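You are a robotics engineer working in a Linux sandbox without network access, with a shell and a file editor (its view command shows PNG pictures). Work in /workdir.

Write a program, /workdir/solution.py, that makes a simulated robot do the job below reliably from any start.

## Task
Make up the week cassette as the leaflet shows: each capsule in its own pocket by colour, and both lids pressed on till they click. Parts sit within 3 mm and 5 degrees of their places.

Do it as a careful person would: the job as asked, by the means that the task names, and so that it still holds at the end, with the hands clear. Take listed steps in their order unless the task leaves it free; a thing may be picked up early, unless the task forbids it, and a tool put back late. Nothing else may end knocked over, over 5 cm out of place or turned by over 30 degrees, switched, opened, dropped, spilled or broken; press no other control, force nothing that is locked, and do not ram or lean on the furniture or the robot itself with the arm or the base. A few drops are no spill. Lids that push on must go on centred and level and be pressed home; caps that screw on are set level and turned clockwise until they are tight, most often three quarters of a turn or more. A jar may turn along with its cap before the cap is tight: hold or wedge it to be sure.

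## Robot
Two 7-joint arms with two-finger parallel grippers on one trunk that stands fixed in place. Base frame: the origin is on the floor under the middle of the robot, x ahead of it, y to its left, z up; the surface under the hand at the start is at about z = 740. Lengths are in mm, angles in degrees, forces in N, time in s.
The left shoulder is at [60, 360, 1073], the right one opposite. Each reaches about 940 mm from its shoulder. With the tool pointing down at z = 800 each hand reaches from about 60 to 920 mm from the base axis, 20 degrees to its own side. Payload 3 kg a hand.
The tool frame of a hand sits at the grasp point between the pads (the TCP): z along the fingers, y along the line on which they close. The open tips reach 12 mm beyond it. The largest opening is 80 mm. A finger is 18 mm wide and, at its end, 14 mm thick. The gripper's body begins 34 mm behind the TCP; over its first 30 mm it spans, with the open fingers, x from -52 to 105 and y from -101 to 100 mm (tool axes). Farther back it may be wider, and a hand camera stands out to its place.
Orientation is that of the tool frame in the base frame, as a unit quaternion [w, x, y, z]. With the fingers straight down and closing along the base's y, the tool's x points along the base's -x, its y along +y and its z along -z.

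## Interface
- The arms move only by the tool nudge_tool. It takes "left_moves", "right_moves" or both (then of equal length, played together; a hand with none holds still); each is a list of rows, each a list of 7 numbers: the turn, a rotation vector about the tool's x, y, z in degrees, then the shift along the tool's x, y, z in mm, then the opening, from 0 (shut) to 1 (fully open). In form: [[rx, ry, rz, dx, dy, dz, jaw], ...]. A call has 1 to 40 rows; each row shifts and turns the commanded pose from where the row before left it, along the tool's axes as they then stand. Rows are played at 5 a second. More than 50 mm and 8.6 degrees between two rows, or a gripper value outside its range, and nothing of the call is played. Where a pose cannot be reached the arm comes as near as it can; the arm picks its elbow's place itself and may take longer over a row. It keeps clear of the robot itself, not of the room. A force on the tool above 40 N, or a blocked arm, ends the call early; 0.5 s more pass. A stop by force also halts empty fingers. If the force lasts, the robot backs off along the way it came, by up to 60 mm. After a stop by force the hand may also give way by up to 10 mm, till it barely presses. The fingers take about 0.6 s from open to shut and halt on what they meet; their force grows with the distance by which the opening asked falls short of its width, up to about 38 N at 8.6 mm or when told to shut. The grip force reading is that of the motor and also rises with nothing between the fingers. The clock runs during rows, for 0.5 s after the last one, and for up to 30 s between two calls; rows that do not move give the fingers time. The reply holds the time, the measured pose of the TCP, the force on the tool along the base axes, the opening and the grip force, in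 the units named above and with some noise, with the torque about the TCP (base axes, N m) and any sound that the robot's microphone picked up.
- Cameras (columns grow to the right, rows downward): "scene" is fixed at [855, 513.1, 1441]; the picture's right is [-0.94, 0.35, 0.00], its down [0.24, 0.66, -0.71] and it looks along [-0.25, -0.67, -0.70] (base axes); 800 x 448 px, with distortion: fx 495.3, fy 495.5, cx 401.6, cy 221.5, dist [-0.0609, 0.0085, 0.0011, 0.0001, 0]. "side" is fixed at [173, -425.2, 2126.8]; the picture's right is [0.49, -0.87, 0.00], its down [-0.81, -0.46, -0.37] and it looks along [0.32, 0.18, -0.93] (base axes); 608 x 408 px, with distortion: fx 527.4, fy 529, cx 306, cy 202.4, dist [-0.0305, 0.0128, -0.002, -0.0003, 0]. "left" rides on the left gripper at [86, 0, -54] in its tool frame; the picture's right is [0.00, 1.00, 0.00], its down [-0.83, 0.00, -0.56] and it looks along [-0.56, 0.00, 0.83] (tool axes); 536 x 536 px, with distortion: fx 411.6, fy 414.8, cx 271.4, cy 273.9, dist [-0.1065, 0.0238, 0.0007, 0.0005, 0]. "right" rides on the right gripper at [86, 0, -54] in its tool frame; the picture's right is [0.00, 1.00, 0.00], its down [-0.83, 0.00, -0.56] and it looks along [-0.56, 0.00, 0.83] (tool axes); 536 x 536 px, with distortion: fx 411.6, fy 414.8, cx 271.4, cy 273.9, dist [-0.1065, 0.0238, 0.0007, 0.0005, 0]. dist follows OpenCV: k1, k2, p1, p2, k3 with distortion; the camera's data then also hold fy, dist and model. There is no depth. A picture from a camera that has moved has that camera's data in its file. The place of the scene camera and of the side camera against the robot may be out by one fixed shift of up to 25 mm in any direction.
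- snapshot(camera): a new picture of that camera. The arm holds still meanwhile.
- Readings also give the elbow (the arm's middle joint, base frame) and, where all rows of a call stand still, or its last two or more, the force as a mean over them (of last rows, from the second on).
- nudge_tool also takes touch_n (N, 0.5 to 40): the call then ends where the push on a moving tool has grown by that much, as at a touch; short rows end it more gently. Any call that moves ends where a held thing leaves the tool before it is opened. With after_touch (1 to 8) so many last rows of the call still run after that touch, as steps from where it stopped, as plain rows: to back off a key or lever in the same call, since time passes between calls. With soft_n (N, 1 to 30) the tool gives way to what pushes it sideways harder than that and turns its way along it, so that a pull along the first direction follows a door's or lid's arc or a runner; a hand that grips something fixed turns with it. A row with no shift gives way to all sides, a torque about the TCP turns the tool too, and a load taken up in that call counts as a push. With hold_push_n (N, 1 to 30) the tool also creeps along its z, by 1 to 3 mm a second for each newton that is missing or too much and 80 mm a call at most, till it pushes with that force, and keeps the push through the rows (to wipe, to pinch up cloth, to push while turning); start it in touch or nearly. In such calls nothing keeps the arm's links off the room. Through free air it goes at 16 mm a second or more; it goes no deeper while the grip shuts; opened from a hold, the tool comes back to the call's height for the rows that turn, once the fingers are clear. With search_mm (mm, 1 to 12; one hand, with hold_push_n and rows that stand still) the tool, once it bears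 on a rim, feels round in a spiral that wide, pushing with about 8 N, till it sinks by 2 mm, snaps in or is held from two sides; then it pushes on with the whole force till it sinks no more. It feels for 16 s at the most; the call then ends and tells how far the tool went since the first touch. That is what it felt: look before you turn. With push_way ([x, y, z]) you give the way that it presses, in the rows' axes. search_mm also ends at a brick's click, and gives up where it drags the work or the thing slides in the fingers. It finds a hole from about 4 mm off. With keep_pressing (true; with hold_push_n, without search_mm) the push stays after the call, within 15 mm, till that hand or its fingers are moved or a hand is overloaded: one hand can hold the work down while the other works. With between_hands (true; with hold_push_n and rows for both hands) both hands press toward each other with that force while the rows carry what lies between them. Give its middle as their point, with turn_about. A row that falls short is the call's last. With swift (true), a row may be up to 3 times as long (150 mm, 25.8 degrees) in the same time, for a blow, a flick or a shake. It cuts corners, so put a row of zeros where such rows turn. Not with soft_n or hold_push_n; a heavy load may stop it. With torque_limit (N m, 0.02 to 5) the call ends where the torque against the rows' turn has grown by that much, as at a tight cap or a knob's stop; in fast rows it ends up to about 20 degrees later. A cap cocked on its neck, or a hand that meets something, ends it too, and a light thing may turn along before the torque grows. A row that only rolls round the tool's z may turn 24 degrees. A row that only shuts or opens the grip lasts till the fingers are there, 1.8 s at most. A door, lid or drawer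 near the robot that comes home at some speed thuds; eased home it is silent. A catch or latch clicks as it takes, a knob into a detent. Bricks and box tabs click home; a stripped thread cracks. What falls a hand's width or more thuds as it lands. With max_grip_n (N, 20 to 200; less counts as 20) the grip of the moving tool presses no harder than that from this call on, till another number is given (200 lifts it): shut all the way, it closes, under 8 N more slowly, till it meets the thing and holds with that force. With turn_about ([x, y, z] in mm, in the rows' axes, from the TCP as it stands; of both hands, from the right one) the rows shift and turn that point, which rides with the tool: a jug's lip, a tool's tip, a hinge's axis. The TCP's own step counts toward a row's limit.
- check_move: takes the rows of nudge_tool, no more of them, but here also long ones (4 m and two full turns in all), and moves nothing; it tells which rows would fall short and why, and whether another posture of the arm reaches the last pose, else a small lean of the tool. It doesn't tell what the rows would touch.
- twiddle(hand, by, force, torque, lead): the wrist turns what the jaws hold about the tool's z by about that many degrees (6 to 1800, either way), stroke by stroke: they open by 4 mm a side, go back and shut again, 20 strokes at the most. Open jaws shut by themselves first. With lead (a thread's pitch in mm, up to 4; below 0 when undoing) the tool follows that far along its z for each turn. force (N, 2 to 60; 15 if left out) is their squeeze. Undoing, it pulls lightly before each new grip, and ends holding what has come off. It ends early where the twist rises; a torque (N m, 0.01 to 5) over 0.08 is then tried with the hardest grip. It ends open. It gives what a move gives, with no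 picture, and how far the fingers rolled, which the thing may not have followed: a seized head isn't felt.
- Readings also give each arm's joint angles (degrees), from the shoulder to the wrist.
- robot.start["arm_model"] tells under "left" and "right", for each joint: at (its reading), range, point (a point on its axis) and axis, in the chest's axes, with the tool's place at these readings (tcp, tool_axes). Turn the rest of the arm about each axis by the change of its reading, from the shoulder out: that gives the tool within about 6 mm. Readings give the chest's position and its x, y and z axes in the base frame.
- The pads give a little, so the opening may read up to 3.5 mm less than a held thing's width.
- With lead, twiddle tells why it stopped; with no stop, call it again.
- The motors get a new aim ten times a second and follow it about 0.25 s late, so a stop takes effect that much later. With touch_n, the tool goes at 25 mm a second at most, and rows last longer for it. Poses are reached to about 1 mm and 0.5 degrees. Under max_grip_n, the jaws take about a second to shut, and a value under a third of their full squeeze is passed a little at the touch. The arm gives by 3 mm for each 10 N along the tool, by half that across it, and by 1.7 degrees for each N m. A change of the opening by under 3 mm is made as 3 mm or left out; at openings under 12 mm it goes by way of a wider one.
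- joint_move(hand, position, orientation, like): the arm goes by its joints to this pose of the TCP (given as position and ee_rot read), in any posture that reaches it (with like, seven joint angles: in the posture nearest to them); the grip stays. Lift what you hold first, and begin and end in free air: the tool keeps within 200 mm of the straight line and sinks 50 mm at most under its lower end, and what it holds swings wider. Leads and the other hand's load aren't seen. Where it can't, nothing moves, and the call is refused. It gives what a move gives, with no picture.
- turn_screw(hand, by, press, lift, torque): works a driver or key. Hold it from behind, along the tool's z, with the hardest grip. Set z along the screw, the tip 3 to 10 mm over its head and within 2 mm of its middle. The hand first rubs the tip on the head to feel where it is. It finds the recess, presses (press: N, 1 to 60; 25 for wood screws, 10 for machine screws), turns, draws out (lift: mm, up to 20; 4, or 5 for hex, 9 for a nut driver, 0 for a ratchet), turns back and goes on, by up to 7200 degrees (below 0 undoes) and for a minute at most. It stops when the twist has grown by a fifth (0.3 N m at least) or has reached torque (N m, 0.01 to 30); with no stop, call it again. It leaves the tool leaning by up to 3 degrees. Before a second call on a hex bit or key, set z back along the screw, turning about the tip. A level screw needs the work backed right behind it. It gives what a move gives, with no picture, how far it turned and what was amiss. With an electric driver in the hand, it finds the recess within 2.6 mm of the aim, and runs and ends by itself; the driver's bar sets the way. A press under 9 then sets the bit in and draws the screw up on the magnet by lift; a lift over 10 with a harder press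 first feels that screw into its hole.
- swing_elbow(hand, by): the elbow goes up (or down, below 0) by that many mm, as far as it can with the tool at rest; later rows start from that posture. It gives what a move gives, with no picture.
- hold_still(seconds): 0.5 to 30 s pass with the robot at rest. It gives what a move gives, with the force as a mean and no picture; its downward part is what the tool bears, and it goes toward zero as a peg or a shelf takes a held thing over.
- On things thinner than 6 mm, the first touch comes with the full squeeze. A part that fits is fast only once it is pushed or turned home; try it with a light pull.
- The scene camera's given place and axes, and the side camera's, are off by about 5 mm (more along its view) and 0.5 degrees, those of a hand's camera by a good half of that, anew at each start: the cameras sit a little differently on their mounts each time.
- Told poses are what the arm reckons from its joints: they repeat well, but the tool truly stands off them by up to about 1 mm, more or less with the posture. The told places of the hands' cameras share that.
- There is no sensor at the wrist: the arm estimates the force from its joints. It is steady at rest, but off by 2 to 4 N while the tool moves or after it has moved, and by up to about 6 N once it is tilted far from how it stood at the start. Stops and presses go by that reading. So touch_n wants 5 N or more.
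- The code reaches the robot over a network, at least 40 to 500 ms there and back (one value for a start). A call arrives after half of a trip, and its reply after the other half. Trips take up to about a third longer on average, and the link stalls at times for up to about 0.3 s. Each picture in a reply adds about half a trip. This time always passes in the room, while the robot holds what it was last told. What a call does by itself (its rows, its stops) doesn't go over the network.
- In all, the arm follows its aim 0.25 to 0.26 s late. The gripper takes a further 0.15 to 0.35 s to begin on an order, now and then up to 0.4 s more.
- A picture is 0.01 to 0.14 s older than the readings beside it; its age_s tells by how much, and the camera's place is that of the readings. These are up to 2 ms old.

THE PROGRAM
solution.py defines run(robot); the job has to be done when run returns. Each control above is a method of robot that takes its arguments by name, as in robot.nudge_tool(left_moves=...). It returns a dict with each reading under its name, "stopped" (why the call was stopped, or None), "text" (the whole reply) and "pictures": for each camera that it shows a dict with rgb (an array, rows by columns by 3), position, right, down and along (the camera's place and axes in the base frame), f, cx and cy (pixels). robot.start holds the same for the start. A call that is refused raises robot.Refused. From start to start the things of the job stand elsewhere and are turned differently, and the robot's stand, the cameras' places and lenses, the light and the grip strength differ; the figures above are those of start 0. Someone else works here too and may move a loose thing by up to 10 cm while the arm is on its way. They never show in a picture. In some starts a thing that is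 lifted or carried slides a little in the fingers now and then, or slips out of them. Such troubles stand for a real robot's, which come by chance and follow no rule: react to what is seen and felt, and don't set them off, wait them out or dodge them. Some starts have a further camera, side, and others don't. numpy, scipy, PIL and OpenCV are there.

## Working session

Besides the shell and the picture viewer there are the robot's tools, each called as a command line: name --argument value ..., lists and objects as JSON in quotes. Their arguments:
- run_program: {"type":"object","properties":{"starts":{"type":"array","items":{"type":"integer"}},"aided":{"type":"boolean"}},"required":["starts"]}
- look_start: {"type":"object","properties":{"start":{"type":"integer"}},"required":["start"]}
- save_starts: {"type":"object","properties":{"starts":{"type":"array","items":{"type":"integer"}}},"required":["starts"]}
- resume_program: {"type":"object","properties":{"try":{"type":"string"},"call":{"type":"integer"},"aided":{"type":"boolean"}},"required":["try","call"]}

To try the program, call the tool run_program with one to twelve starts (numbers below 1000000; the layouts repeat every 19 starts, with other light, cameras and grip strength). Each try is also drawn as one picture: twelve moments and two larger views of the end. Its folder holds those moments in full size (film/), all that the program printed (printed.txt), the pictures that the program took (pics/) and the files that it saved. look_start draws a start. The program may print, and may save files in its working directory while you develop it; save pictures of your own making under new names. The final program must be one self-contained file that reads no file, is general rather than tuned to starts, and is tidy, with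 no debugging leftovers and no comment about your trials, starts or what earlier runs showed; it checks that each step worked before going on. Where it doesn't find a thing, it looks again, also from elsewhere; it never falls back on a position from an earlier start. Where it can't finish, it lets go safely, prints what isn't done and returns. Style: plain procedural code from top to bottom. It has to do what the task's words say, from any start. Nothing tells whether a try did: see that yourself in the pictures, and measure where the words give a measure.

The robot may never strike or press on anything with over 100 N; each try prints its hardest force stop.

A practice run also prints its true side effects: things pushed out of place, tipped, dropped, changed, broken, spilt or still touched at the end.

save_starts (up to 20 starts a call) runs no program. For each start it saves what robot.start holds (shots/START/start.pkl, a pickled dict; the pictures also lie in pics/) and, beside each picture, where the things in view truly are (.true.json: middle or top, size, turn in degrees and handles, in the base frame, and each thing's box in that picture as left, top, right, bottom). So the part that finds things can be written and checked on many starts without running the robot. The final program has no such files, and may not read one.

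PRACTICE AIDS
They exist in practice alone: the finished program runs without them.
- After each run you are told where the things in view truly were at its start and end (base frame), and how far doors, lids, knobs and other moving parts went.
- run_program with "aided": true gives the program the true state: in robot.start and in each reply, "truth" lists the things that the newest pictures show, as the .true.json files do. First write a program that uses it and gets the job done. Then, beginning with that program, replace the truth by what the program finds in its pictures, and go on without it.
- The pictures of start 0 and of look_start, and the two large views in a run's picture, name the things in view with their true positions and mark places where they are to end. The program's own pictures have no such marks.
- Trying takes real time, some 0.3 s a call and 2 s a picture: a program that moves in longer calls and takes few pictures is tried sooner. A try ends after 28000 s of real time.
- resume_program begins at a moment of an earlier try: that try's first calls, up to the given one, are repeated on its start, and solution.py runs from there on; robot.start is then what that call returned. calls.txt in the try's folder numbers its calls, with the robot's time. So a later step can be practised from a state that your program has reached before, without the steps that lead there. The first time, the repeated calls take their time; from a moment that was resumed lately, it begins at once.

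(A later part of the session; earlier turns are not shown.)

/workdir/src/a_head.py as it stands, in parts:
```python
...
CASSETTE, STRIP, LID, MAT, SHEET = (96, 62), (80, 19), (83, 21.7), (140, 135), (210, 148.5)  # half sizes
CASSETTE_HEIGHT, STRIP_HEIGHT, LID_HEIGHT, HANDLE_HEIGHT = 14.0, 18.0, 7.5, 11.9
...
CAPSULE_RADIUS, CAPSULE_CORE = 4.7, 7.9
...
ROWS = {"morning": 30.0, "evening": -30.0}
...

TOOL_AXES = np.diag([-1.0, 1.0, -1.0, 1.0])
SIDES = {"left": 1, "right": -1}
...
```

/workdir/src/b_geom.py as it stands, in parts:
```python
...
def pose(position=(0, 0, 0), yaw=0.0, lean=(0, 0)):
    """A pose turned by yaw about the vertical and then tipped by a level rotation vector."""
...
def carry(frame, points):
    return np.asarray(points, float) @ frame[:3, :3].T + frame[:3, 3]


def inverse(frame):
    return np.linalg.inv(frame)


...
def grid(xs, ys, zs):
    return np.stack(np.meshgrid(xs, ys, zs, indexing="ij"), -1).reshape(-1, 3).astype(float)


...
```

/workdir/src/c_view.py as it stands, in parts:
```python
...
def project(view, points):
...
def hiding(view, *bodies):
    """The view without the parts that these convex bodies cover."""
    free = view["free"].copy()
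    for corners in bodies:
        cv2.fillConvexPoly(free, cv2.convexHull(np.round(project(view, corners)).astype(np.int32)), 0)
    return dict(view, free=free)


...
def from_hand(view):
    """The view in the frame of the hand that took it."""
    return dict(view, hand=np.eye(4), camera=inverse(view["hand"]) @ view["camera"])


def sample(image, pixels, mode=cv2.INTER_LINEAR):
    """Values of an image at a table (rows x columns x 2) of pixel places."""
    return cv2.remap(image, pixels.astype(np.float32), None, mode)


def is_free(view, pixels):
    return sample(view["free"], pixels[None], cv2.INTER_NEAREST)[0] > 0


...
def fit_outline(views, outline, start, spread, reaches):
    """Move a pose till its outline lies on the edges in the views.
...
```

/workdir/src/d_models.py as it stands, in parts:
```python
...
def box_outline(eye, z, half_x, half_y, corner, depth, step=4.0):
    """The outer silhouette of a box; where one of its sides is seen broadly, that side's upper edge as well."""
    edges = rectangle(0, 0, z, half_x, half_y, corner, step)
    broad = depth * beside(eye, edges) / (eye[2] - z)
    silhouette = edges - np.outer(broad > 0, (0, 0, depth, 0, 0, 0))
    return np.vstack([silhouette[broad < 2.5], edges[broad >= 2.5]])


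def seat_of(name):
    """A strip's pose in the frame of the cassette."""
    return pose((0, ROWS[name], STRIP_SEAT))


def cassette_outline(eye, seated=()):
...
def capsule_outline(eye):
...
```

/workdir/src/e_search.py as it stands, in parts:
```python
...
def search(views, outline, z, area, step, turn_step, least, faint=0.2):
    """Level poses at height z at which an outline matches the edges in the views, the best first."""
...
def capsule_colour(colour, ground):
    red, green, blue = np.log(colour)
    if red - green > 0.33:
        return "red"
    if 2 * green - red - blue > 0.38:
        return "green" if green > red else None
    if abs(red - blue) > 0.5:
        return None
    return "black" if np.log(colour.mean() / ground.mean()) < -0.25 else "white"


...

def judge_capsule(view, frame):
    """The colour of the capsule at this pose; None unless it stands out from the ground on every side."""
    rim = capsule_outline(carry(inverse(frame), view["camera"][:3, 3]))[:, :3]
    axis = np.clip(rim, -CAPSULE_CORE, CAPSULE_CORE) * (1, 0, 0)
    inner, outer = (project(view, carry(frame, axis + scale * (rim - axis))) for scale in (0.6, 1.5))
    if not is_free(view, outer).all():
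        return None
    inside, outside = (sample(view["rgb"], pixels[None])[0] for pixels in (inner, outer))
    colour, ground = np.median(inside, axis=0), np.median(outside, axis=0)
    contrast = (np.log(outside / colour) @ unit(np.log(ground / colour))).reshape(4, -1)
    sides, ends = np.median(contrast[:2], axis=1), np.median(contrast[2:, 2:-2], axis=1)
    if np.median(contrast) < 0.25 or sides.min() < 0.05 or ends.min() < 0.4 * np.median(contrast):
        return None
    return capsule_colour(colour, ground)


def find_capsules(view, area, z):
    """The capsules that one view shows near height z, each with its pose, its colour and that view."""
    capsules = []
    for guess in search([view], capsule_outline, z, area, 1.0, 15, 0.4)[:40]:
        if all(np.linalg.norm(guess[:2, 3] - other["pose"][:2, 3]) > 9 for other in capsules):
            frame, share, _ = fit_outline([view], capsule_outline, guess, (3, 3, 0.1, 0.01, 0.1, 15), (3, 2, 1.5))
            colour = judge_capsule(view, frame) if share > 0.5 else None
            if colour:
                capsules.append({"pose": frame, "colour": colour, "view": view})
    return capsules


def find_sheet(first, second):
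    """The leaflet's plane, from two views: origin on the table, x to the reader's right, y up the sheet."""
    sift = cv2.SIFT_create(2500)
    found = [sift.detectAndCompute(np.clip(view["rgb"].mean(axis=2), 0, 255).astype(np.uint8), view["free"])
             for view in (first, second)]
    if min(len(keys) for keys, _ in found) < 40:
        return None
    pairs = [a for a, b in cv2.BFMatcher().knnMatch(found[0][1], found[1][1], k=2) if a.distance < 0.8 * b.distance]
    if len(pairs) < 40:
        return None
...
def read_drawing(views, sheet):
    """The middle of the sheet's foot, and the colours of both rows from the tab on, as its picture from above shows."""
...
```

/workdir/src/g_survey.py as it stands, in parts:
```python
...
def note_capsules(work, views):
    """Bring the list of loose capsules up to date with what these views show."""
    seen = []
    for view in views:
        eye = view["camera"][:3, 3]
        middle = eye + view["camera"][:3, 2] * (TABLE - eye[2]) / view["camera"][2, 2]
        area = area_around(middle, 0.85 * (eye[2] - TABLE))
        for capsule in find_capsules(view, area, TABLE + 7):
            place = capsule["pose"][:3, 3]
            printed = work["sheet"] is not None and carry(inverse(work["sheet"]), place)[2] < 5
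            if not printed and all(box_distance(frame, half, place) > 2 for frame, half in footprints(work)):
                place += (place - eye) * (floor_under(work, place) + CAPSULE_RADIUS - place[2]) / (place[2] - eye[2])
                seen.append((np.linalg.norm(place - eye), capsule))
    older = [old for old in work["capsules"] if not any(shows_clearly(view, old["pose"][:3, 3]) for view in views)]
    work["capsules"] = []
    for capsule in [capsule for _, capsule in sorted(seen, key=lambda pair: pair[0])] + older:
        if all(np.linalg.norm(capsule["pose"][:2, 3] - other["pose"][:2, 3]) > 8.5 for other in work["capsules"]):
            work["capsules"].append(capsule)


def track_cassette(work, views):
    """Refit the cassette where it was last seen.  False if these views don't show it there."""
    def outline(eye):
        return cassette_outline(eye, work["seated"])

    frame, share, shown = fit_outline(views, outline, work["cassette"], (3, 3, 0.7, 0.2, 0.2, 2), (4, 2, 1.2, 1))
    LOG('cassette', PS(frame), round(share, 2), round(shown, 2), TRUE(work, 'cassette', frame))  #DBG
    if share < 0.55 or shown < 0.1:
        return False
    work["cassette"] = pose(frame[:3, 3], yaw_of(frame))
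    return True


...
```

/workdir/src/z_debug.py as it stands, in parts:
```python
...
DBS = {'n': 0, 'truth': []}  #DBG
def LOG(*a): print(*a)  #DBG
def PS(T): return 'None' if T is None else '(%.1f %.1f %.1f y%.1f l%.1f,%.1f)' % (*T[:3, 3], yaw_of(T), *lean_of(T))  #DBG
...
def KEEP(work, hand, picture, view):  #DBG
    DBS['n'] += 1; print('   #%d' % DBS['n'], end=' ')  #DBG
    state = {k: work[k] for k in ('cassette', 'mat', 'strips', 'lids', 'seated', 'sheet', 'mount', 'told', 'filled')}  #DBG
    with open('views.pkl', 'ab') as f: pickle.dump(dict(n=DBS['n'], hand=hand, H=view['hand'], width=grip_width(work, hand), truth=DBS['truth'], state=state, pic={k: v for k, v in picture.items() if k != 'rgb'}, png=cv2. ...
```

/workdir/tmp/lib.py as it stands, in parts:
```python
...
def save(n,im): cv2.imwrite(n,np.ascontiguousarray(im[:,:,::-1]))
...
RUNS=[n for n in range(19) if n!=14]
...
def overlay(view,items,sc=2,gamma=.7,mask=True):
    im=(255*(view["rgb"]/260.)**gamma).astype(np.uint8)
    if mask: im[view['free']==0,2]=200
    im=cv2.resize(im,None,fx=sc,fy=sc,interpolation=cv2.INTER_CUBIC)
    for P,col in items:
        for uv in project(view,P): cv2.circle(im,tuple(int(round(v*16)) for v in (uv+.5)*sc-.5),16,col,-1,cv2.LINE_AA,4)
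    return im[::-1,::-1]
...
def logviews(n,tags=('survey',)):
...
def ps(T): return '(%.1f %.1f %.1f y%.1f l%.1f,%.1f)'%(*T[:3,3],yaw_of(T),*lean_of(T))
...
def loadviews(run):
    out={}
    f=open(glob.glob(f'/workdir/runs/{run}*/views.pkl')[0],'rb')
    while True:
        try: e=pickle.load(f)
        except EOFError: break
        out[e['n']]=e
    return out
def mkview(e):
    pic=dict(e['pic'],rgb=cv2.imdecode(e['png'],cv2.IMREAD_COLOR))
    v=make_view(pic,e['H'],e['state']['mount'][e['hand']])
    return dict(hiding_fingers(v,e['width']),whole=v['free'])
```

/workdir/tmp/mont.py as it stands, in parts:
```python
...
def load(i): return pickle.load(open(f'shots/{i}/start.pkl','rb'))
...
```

View /workdir/tmp/o.png

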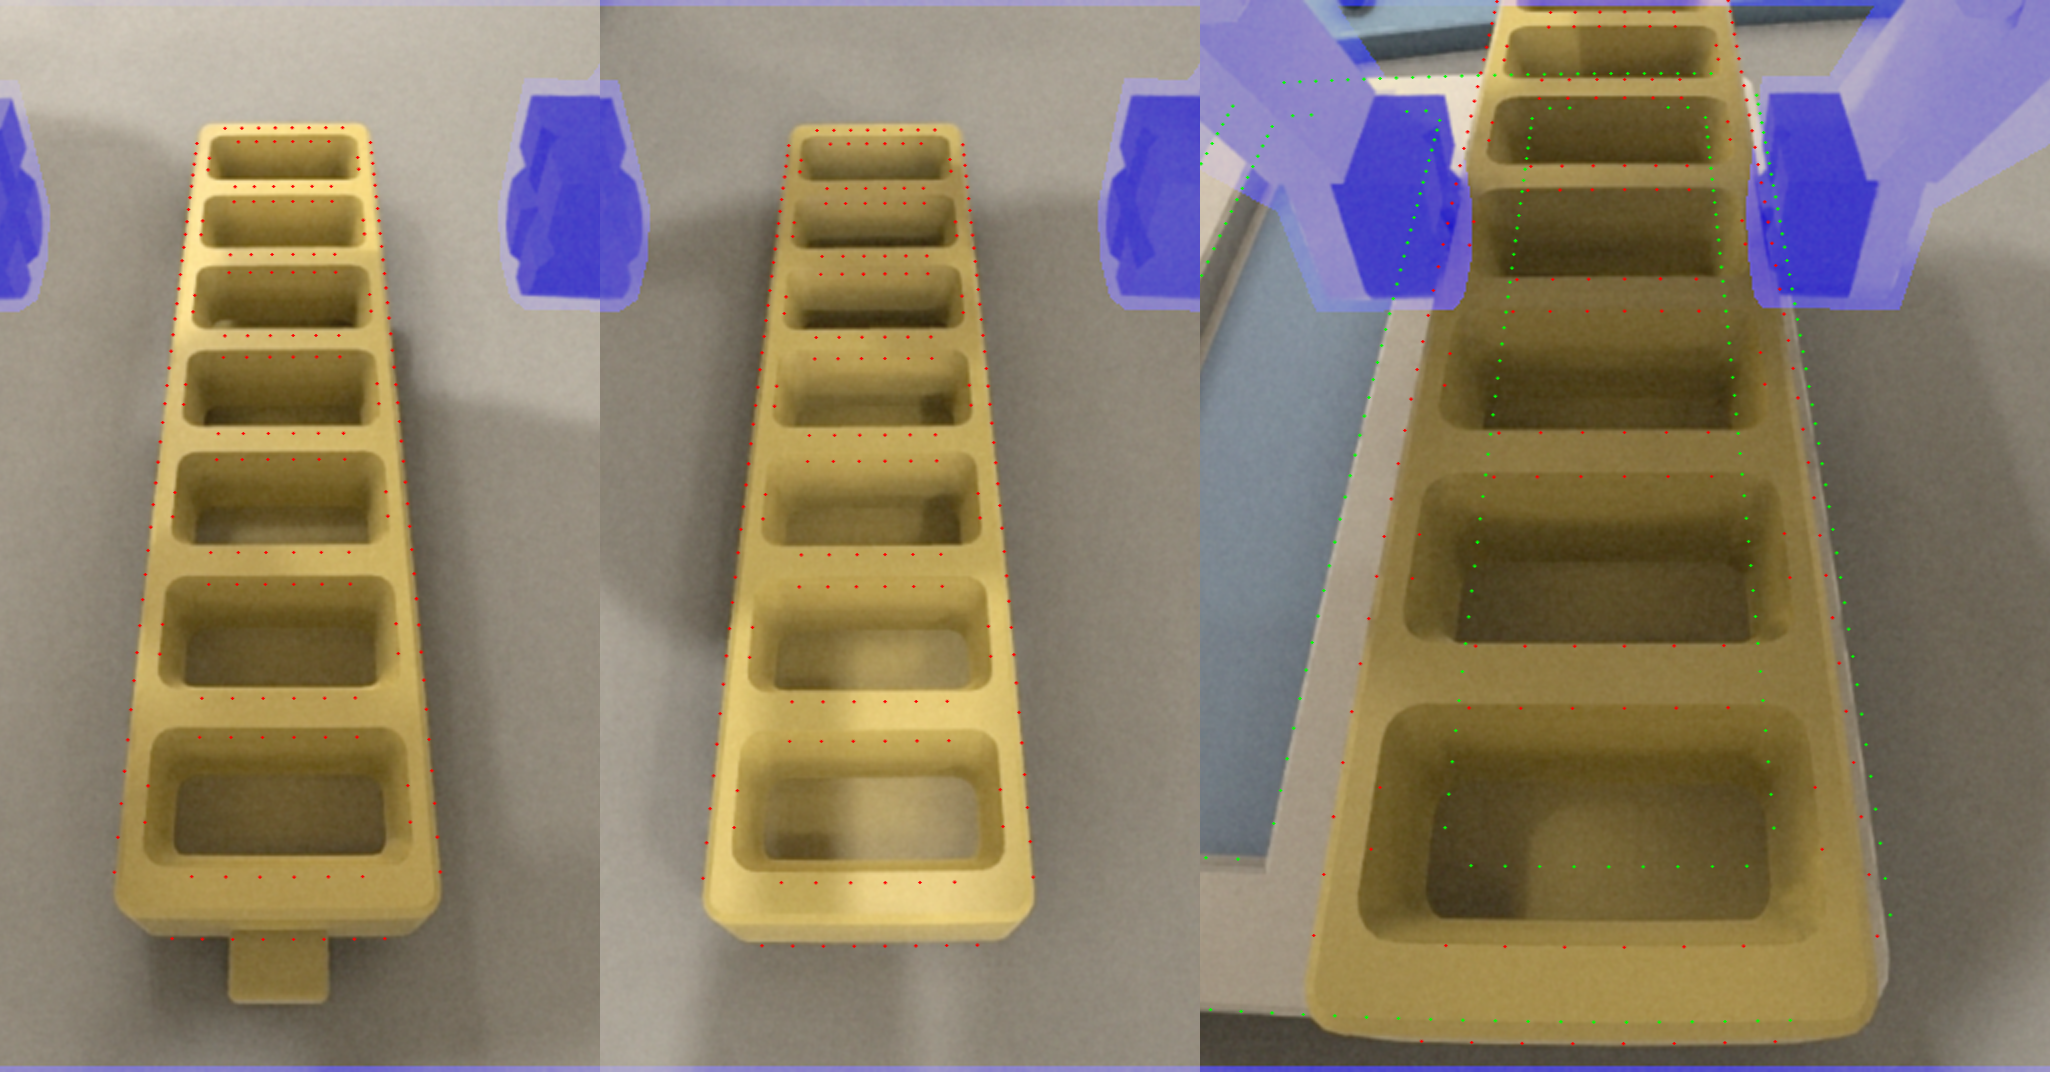

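```bash
cd /workdir && cat > tmp/t7.py <<'EOF'
exec(open('/workdir/tmp/lib.py').read())
E=loadviews('007')
def outer(eye): return box_outline(eye,0,*CASSETTE,8,CASSETTE_HEIGHT,2.)
for n in (31,36,43,47,61,81,85,89,93,97,131):
    v=mkview(E[n]); C=E[n]['state']['cassette']
    C,s,sh=fit_outline([v],outer,C,(3,3,.7,.2,.2,2),(3,1.5,1))
    o=[]
    for name in ROWS:
        S,s2,_=fit_outline([v],strip_outline,C@seat_of(name),(3,3,3,1,1,2),(3,1.5,1)); o.append(ps(inverse(C)@S)+' %.2f'%s2)
    print(n,E[n]['hand'][0],ps(C),round(s,2),round(sh,2),*o)
print()
for n in (16,17,18,19,23,24,25,26):
    v=mkview(E[n]); st=E[n]['state']; held=pose((-2.1,0,-4.5),180,(0,-2.3*(n in(18,19,25,26))))
    held,s,_=fit_outline([from_hand(v)],strip_outline,held,(2,.5,2,1,3,1),(4,2,1,.8))
    h=hiding(v,carry(v['hand']@held,grid((-90,82),(-20.5,20.5),(.5,-18))))
    C,s2,sh=fit_outline([h],lambda e:cassette_outline(e,st['seated']),st['cassette'],(3,3,2,.2,.2,2),(4,2,1.2,1))
    print(n,ps(v['hand']),'held',ps(held),'cass',ps(C),round(s2,2),round(sh,2))
EOF
python3 tmp/t7.py; grep -n "" runs/007_start3/calls.txt | sed -n '50,75p' | cut -c1-220
```

```text
31 r (642.0 -177.3 754.9 y-100.0 l-0.0,0.0) 1.0 0.45 (-0.7 30.1 9.9 y-0.3 l-0.3,-0.2) 0.99 (-0.9 -30.8 9.7 y-0.7 l-0.4,-0.2) 0.98
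36 l (640.9 -176.0 754.8 y-100.5 l-0.1,0.0) 1.0 0.48 (-0.7 30.5 9.8 y-0.2 l-0.6,-0.1) 0.97 (-0.7 -29.7 10.0 y-0.0 l-0.5,-0.2) 1.00
43 r (642.3 -177.4 754.4 y-99.9 l0.0,0.0) 1.0 0.51 (-0.8 29.7 10.4 y-0.3 l-0.4,-0.2) 0.98 (-1.0 -30.5 10.0 y-0.2 l-0.3,-0.3) 0.95
47 l (641.5 -176.1 754.6 y-100.4 l-0.0,0.0) 0.9 0.44 (-0.6 29.7 10.5 y-0.2 l-0.7,-0.0) 0.93 (-0.7 -30.6 10.8 y-0.0 l-0.2,-0.0) 0.96
61 r (642.0 -176.8 754.8 y-100.1 l-0.1,-0.1) 1.0 0.5 (-0.1 30.3 9.8 y-0.0 l-0.4,0.1) 0.98 (-0.1 -30.0 9.5 y0.0 l-0.3,0.2) 0.91
81 r (642.1 -177.2 755.0 y-100.0 l-0.0,-0.0) 1.0 0.62 (-0.6 29.7 10.4 y-0.1 l0.9,0.0) 0.98 (-0.7 -30.8 10.1 y-0.1 l-0.4,-0.2) 0.99
85 l (641.7 -176.6 754.2 y-100.4 l-0.1,0.1) 1.0 0.62 (-0.4 29.5 10.6 y-0.1 l0.5,0.0) 0.98 (-0.5 -31.0 10.7 y-0.1 l-0.8,-0.1) 0.99
89 l (641.8 -176.4 754.3 y-100.4 l-0.1,0.1) 1.0 0.72 (-0.4 29.4 10.5 y-0.1 l0.2,-0.1) 0.91 (-0.5 -31.0 10.6 y-0.1 l-0.8,-0.1) 0.95
93 l (642.0 -176.8 754.3 y-100.4 l-0.1,0.1) 1.0 0.86 (-0.5 29.5 10.5 y-0.2 l0.3,-0.1) 0.93 (-0.7 -31.0 10.6 y-0.0 l-0.8,-0.0) 0.90
97 l (642.0 -177.0 754.1 y-100.4 l0.0,0.0) 1.0 0.74 (-0.6 29.4 10.5 y-0.2 l0.1,-0.1) 0.90 (-0.8 -31.1 10.8 y-0.0 l-0.8,-0.1) 0.96
131 r (642.3 -177.3 754.7 y-100.1 l-0.1,-0.0) 1.0 0.58 (-0.3 29.8 10.2 y-0.3 l1.0,-0.2) 1.00 (-0.4 -30.8 10.0 y-0.0 l-0.4,-0.1) 1.00

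16 (724.7 -210.7 829.3 y80.0 l0.1,0.2) held (-1.9 0.0 -4.9 y179.8 l-0.1,0.0) cass (643.5 -175.6 754.7 y-99.8 l0.1,-0.1) 0.98 0.26
17 (670.3 -197.2 799.4 y80.5 l-0.2,0.3) held (-2.2 -0.3 -4.6 y-179.9 l0.1,0.3) cass (643.5 -175.9 755.0 y-99.7 l0.1,-0.1) 1.0 0.21
18 (723.4 -207.1 829.4 y80.3 l0.3,-0.2) held (-2.1 0.0 -5.1 y179.8 l0.0,-2.3) cass (642.7 -175.5 754.2 y-100.6 l0.1,0.0) 0.94 0.27
19 (670.2 -192.8 799.4 y79.8 l0.3,0.3) held (-2.1 -0.1 -5.1 y179.9 l0.1,-2.3) cass (643.3 -175.4 754.2 y-99.8 l0.2,0.1) 1.0 0.3
23 (555.0 -180.4 829.4 y80.6 l0.2,0.1) held (-2.2 0.0 -4.0 y-179.8 l0.1,-0.0) cass (642.5 -175.3 754.9 y-100.0 l0.0,-0.0) 0.98 0.35
24 (610.9 -184.5 799.2 y80.2 l-0.2,0.1) held (-2.3 -0.0 -3.8 y-179.8 l0.1,0.1) cass (642.7 -175.8 755.2 y-99.6 l-0.0,0.1) 0.91 0.33
25 (555.3 -177.2 828.3 y79.7 l0.1,-0.0) held (-2.3 -0.0 -3.9 y-179.7 l-0.0,-2.4) cass (641.9 -175.7 755.4 y-100.2 l0.0,-0.0) 0.96 0.34
26 (610.4 -181.9 798.9 y79.7 l0.4,-0.3) held (-2.4 -0.0 -3.8 y-179.8 l-0.1,-2.4) cass (642.0 -175.6 755.1 y-99.9 l0.0,0.1) 0.97 0.33
50:50 95.1 s nudge_tool
51:51 95.5 s snapshot
52:52 97.1 s nudge_tool
53:53 97.5 s snapshot
54:54 99.0 s nudge_tool
55:55 102.1 s nudge_tool
56:56 104.0 s nudge_tool
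57:57 105.9 s nudge_tool
58:58 107.5 s nudge_tool
59:59 107.9 s snapshot
60:60 109.6 s nudge_tool
61:61 110.0 s snapshot
62:62 111.5 s nudge_tool
63:63 112.8 s nudge_tool
64:64 114.0 s nudge_tool
65:65 115.3 s nudge_tool
66:66 116.7 s nudge_tool
67:67 120.0 s nudge_tool
68:68 121.9 s nudge_tool
69:69 123.5 s nudge_tool
70:70 125.0 s nudge_tool
71:71 125.4 s snapshot
72:72 128.7 s nudge_tool
73:73 129.1 s snapshot
74:74 131.2 s nudge_tool
75:75 131.6 s snapshot
```

```bash
cd /workdir && cat > tmp/t8.py <<'EOF'
exec(open('/workdir/tmp/lib.py').read())
E=loadviews('007')
print([(t['name'][:3],t['yaw'],t['tilt']) for t in E[131]['truth']])
ims=[]
for n in (36,97,131):
    v=mkview(E[n]); ims.append(overlay(v,[],2,mask=False)[150:900,100:1000])
save('tmp/o.png',np.hstack(ims[:2]))
EOF
python3 tmp/t8.py
```

```text
[('wee', -100.0, 0), ('mor', -100.0, 0), ('mor', -11.0, 5), ('bee', -10.0, 46), ('mor', -13.0, 0), ('bee', -11.0, 1), ('mor', -10.0, 32), ('cal', 169.0, 0), ('cal', -10.0, 3), ('eve', -100.0, 0), ('bla', 170.0, 1), ('cal', -11.0, 1), ('bla', -11.0, 6), ('bee', 177.0, 0), ('bla', 169.0, 3), ('mor', 170.0, 1)]
```

View /workdir/tmp/o.png

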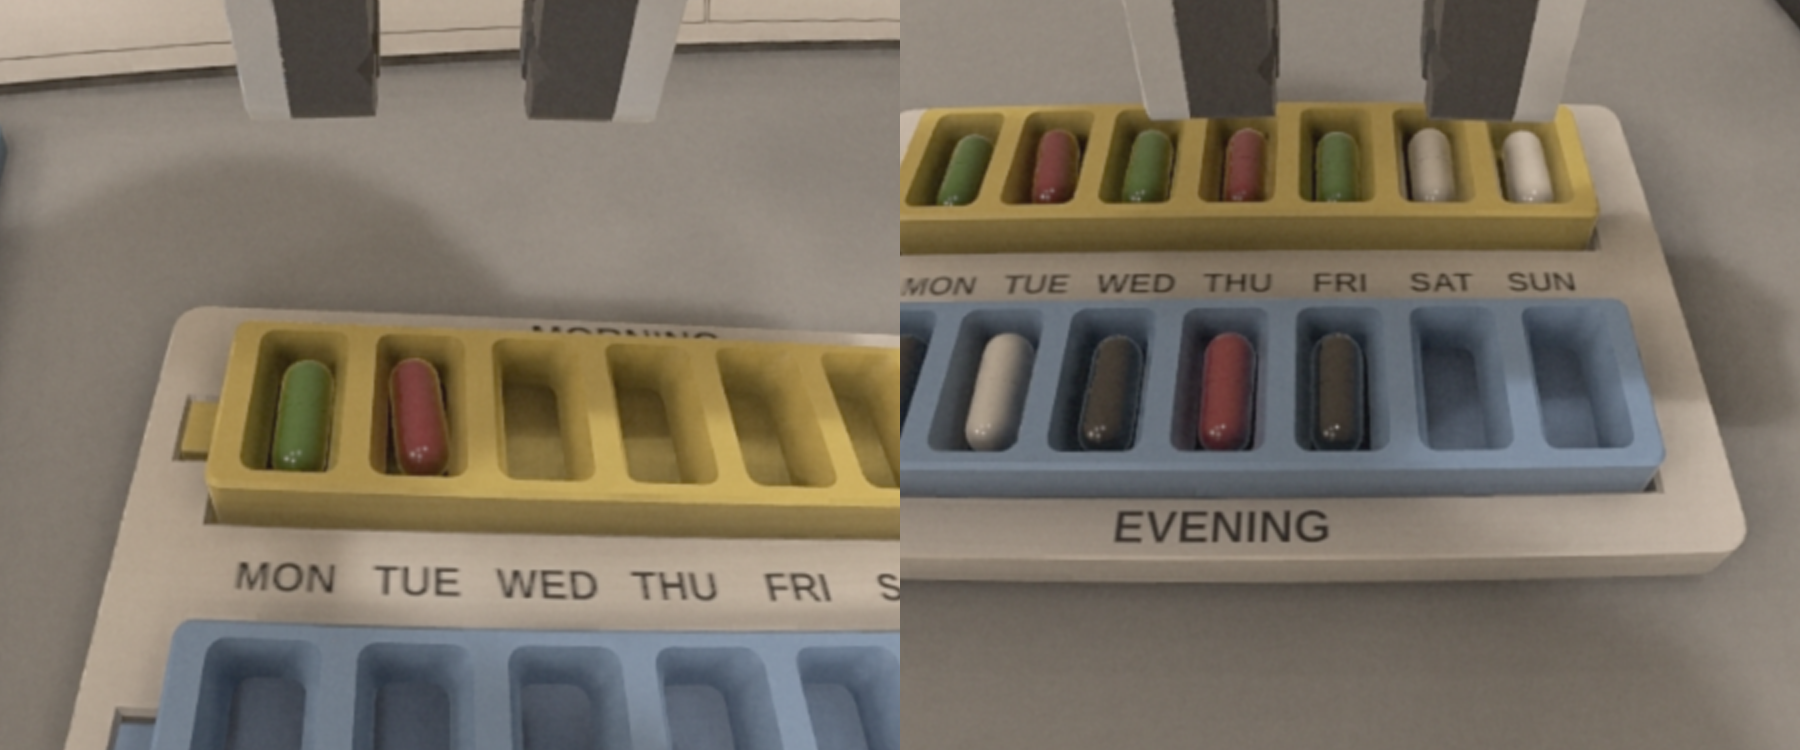

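```bash
cd /workdir && python3 - <<'EOF'
import re
def sub(f,a,b,cnt=1):
    s=open(f).read(); assert s.count(a)>=1,(f,a); open(f,'w').write(s.replace(a,b,cnt))
def cut(f,start,end,new):
    s=open(f).read(); i=s.index(start); j=s.index(end,i); open(f,'w').write(s[:i]+new+s[j:])
cut('src/e_search.py','def judge_capsule','def find_sheet','''def judge_capsule(view, frame):
    """The colour of the capsule at this pose and how well it stands out from the ground on its weakest side."""
    rim = capsule_outline(carry(inverse(frame), view["camera"][:3, 3]))[:, :3]
    axis = np.clip(rim, -CAPSULE_CORE, CAPSULE_CORE) * (1, 0, 0)
    inner, outer = (project(view, carry(frame, axis + scale * (rim - axis))) for scale in (0.6, 1.5))
    if not is_free(view, outer).all():
        return None, 0.0
    inside, outside = (sample(view["rgb"], pixels[None])[0] for pixels in (inner, outer))
    colour = np.median(inside, axis=0)
    mottle, contrast = (np.linalg.norm(np.log(part / colour) @ CONTRAST_AXES, axis=1) for part in (inside, outside))
    contrast = contrast.reshape(4, -1)
    sides = np.concatenate([np.median(contrast[:2], axis=1), np.median(contrast[2:, 3:-3], axis=1)])
    clearness = sides.min() - max(0.1, 0.4 * sides.max(), 1.6 * np.median(mottle))
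    return capsule_colour(colour, np.median(outside, axis=0)), clearness


def find_capsules(view, area, z):
    """The capsules that one view shows near height z, each with its pose, its colour and that view."""
    found = []
    for guess in search([view], capsule_outline, z, area, 1.0, 15, 0.4)[:40]:
        frame, share, _ = fit_outline([view], capsule_outline, guess, (3, 3, 0.1, 0.01, 0.1, 15), (3, 2, 1.5))
        colour, clearness = judge_capsule(view, frame)
        if share > 0.6 and colour and clearness > 0:
            found.append((-share * clearness, {"pose": frame, "colour": colour, "view": view}))
    return apart([capsule for _, capsule in sorted(found, key=lambda pair: pair[0])])


def apart(capsules):
    """The capsules without those that overlap an earlier one."""
    kept = []
    for capsule in capsules:
        if all(np.linalg.norm(capsule["pose"][:2, 3] - other["pose"][:2, 3]) > 8.5 for other in kept):
            kept.append(capsule)
    return kept


''')
sub('src/e_search.py','< -0.25 else "white"','< -0.05 else "white"')
sub('src/a_head.py','TOOL_AXES =','CONTRAST_AXES = np.array([(0.25, 1, -0.5), (0.25, 0, 1), (0.25, -1, -0.5)])  # shade counts less than hue\n\nTOOL_AXES =')
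cut('src/g_survey.py','    work["capsules"] = []\n','\n\ndef track_cassette','''    work["capsules"] = apart([capsule for _, capsule in sorted(seen, key=lambda pair: pair[0])] + older)
''')
sub('src/z_debug.py','def LOG(*a): print(*a)  #DBG',"def LOG(*a, end='\\n'): print(*a, end=end, file=open('log.txt', 'a'))  #DBG")
sub('src/z_debug.py',"print('   #%d' % DBS['n'], end=' ')","LOG('   #%d' % DBS['n'], end=' ')")
EOF
cat > tmp/t9.py <<'EOF'
exec(open('/workdir/tmp/lib.py').read())
B=pickle.load(open('tmp/big.pkl','rb'))
NAME={'moringa capsule':'green','black seed capsule':'black','beetroot capsule':'red','calcium capsule':'white'}
for n in RUNS:
    V,T=logviews(n); b=B[n]
    work=dict(sheet=b['sheet'],cassette=b['C'],strips=b['S'],lids=b['L'],mat=b['M'],capsules=[],seated=set())
    note_capsules(work,V)
    caps=[t for t in T if 'capsule' in t['name']]
    miss=[(t['name'][:4],t['centre'][:2]) for t in caps if not any(c['colour']==NAME[t['name']] and np.linalg.norm(c['pose'][:2,3]-t['centre'][:2])<5 for c in work['capsules'])]
    extra=[(c['colour'],c['pose'][:2,3].round()) for c in work['capsules'] if not any(c['colour']==NAME[t['name']] and np.linalg.norm(c['pose'][:2,3]-t['centre'][:2])<5 for t in caps)]
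    VL,_=logviews(n,('leaflet',))
    print(n,len(caps),'miss',miss,'extra',extra)
EOF
python3 tmp/t9.py; grep -n "read_drawing\|logviews" tmp/s*.py | head
```

```text
0 13 miss [] extra [('black', array([644., -25.]))]
1 13 miss [] extra [('black', array([645., 120.]))]
2 13 miss [] extra [('black', array([652.,  64.]))]
3 13 miss [] extra [('black', array([623.,  -7.]))]
4 13 miss [] extra [('black', array([691., 100.]))]
5 13 miss [] extra [('black', array([703.,  82.]))]
6 13 miss [] extra [('black', array([664.,  10.]))]
7 13 miss [] extra [('black', array([644., 119.]))]
8 13 miss [] extra [('black', array([635.,  50.]))]
9 13 miss [] extra [('black', array([656.,   9.]))]
10 13 miss [] extra [('black', array([655.,  49.]))]
11 13 miss [] extra [('black', array([725., -31.]))]
12 13 miss [] extra [('black', array([648., -80.])), ('green', array([497., 458.]))]
13 13 miss [] extra [('black', array([650.,   7.]))]
15 13 miss [] extra [('black', array([698., 120.]))]
16 13 miss [] extra [('black', array([642.,  95.]))]
17 13 miss [] extra [('black', array([694.,  79.]))]
18 13 miss [] extra [('black', array([686.,   0.]))]
tmp/s1.py:3:    V,T=logviews(n); area=(300,950,-750,450)
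tmp/s2.py:4:    V,T=logviews(n); area=(350,950,-750,450)
tmp/s3.py:4:    V,T=logviews(n); area=(300,950,-750,450); t0=time.time()
tmp/s4.py:9:V,_=logviews(5); T=B[5]['T'][1]@pose(yaw=90)
tmp/s5.py:6:    V,T=logviews(n); area=(300,950,-750,450); DB.clear(); Tr=find_trays(V,area); B[n]['T']=Tr
tmp/s7.py:17:    r=[r for r in R if r['n']==n and r['true']==c][2]; V,_=logviews(n); ims.append(crop(V[r['k']],r['f'],6))
tmp/s8.py:4:    V,T=logviews(n); DB.clear(); m=find_mat(V,(300,950,-750,450)); B[n]['M']=m; print(n,'%.1f,%.1f,%.1f'%(*m[:2,3],yaw_of(m)),np.array(DB[0]),end=' ')
tmp/s8.py:5:    V,T=logviews(n,('leaflet',)); DB.clear(); s=find_sheet(*V); B[n]['sheet']=s; r=read_drawing(V,s)
tmp/s9.py:12:    V,T=logviews(n,('leaflet',)); s,r=read_drawing(V,find_sheet(*V)); B[n]['sheet']=s
tmp/s9.py:13:    V,T=logviews(n); C=find_cassette(V,WORK_AREA,()); S=find_strips(V,WORK_AREA)
```

```bash
cd /workdir && cat > tmp/t10.py <<'EOF'
exec(open('/workdir/tmp/lib.py').read())
for n in range(19):
    T={}
    for f in glob.glob(f'shots/{n}/pics/*.true.json'):
        d=json.load(open(f)); d=d if isinstance(d,list) else d.get('things',d)
        for t in d: T[t['name']]=t
    print(n,[(k[:12],[int(x) for x in t.get('centre',t.get('top',[0]))],t.get('size')) for k,t in T.items() if not any(w in k for w in('capsule','strip','cassette'))])
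for n in RUNS:
    V,T=logviews(n,('leaflet',)); r=read_drawing(V,find_sheet(*V)); print(''.join(c[0] if c!='black' else 'k' for row in r[1].values() for c in row),end=' ')
V,T=logviews(12); save('tmp/o.png',overlay(V[0],[(np.array([[497,458,745.]]),(255,0,0))],1))
EOF
python3 tmp/t10.py | cut -c1-400
```

```text
0 []
1 []
2 []
3 []
4 []
5 []
6 []
7 []
8 []
9 []
10 []
11 []
12 []
13 []
14 []
15 []
16 []
17 []
18 []
grgrgwwkwkrkgk grgrgwwkwkrkgk grgrgwwkwkrkgk grgrgwwkwkrkgk grgrgwwkwkrkgk grgrgwwkwkrkgk grgrgwwkwkrkgk grgrgwwkwkrkgk grgrgwwkwkrkgk grgrgwwkwkrkgk grgrgwwkwkrkgk grgrgwwkwkrkgk grgrgwwkwkrkgk grgrgwwkwkrkgk grgrgwwkwkrkgk grgrgwwkwkrkgk grgrgwwkwkrkgk grgrgwwkwkrkgk 
```

View /workdir/tmp/o.png

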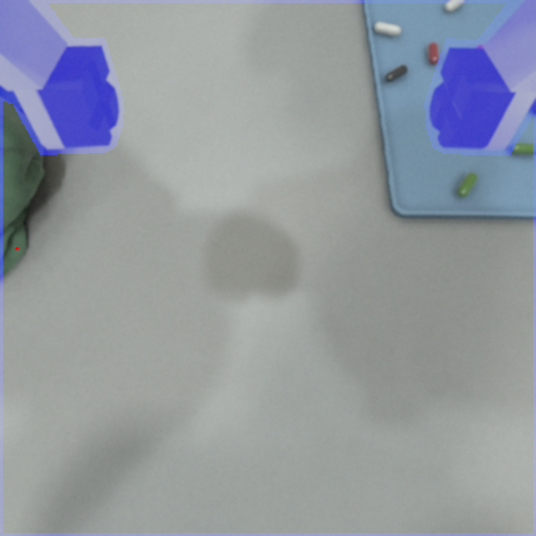

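```bash
cd /workdir && python3 - <<'EOF'
import cv2,numpy as np,glob
ims=[]
for n in range(20):
    im=cv2.imread(glob.glob(f'shots/{n}/pics/*scene.png')[0]); im=cv2.resize(im,(480,270),interpolation=cv2.INTER_AREA); cv2.putText(im,str(n),(5,25),0,.9,(0,0,255),2); ims.append(im)
cv2.imwrite('tmp/o.png',np.vstack([np.hstack(ims[i:i+4]) for i in range(0,20,4)]))
EOF
```

```text
(no output)
```

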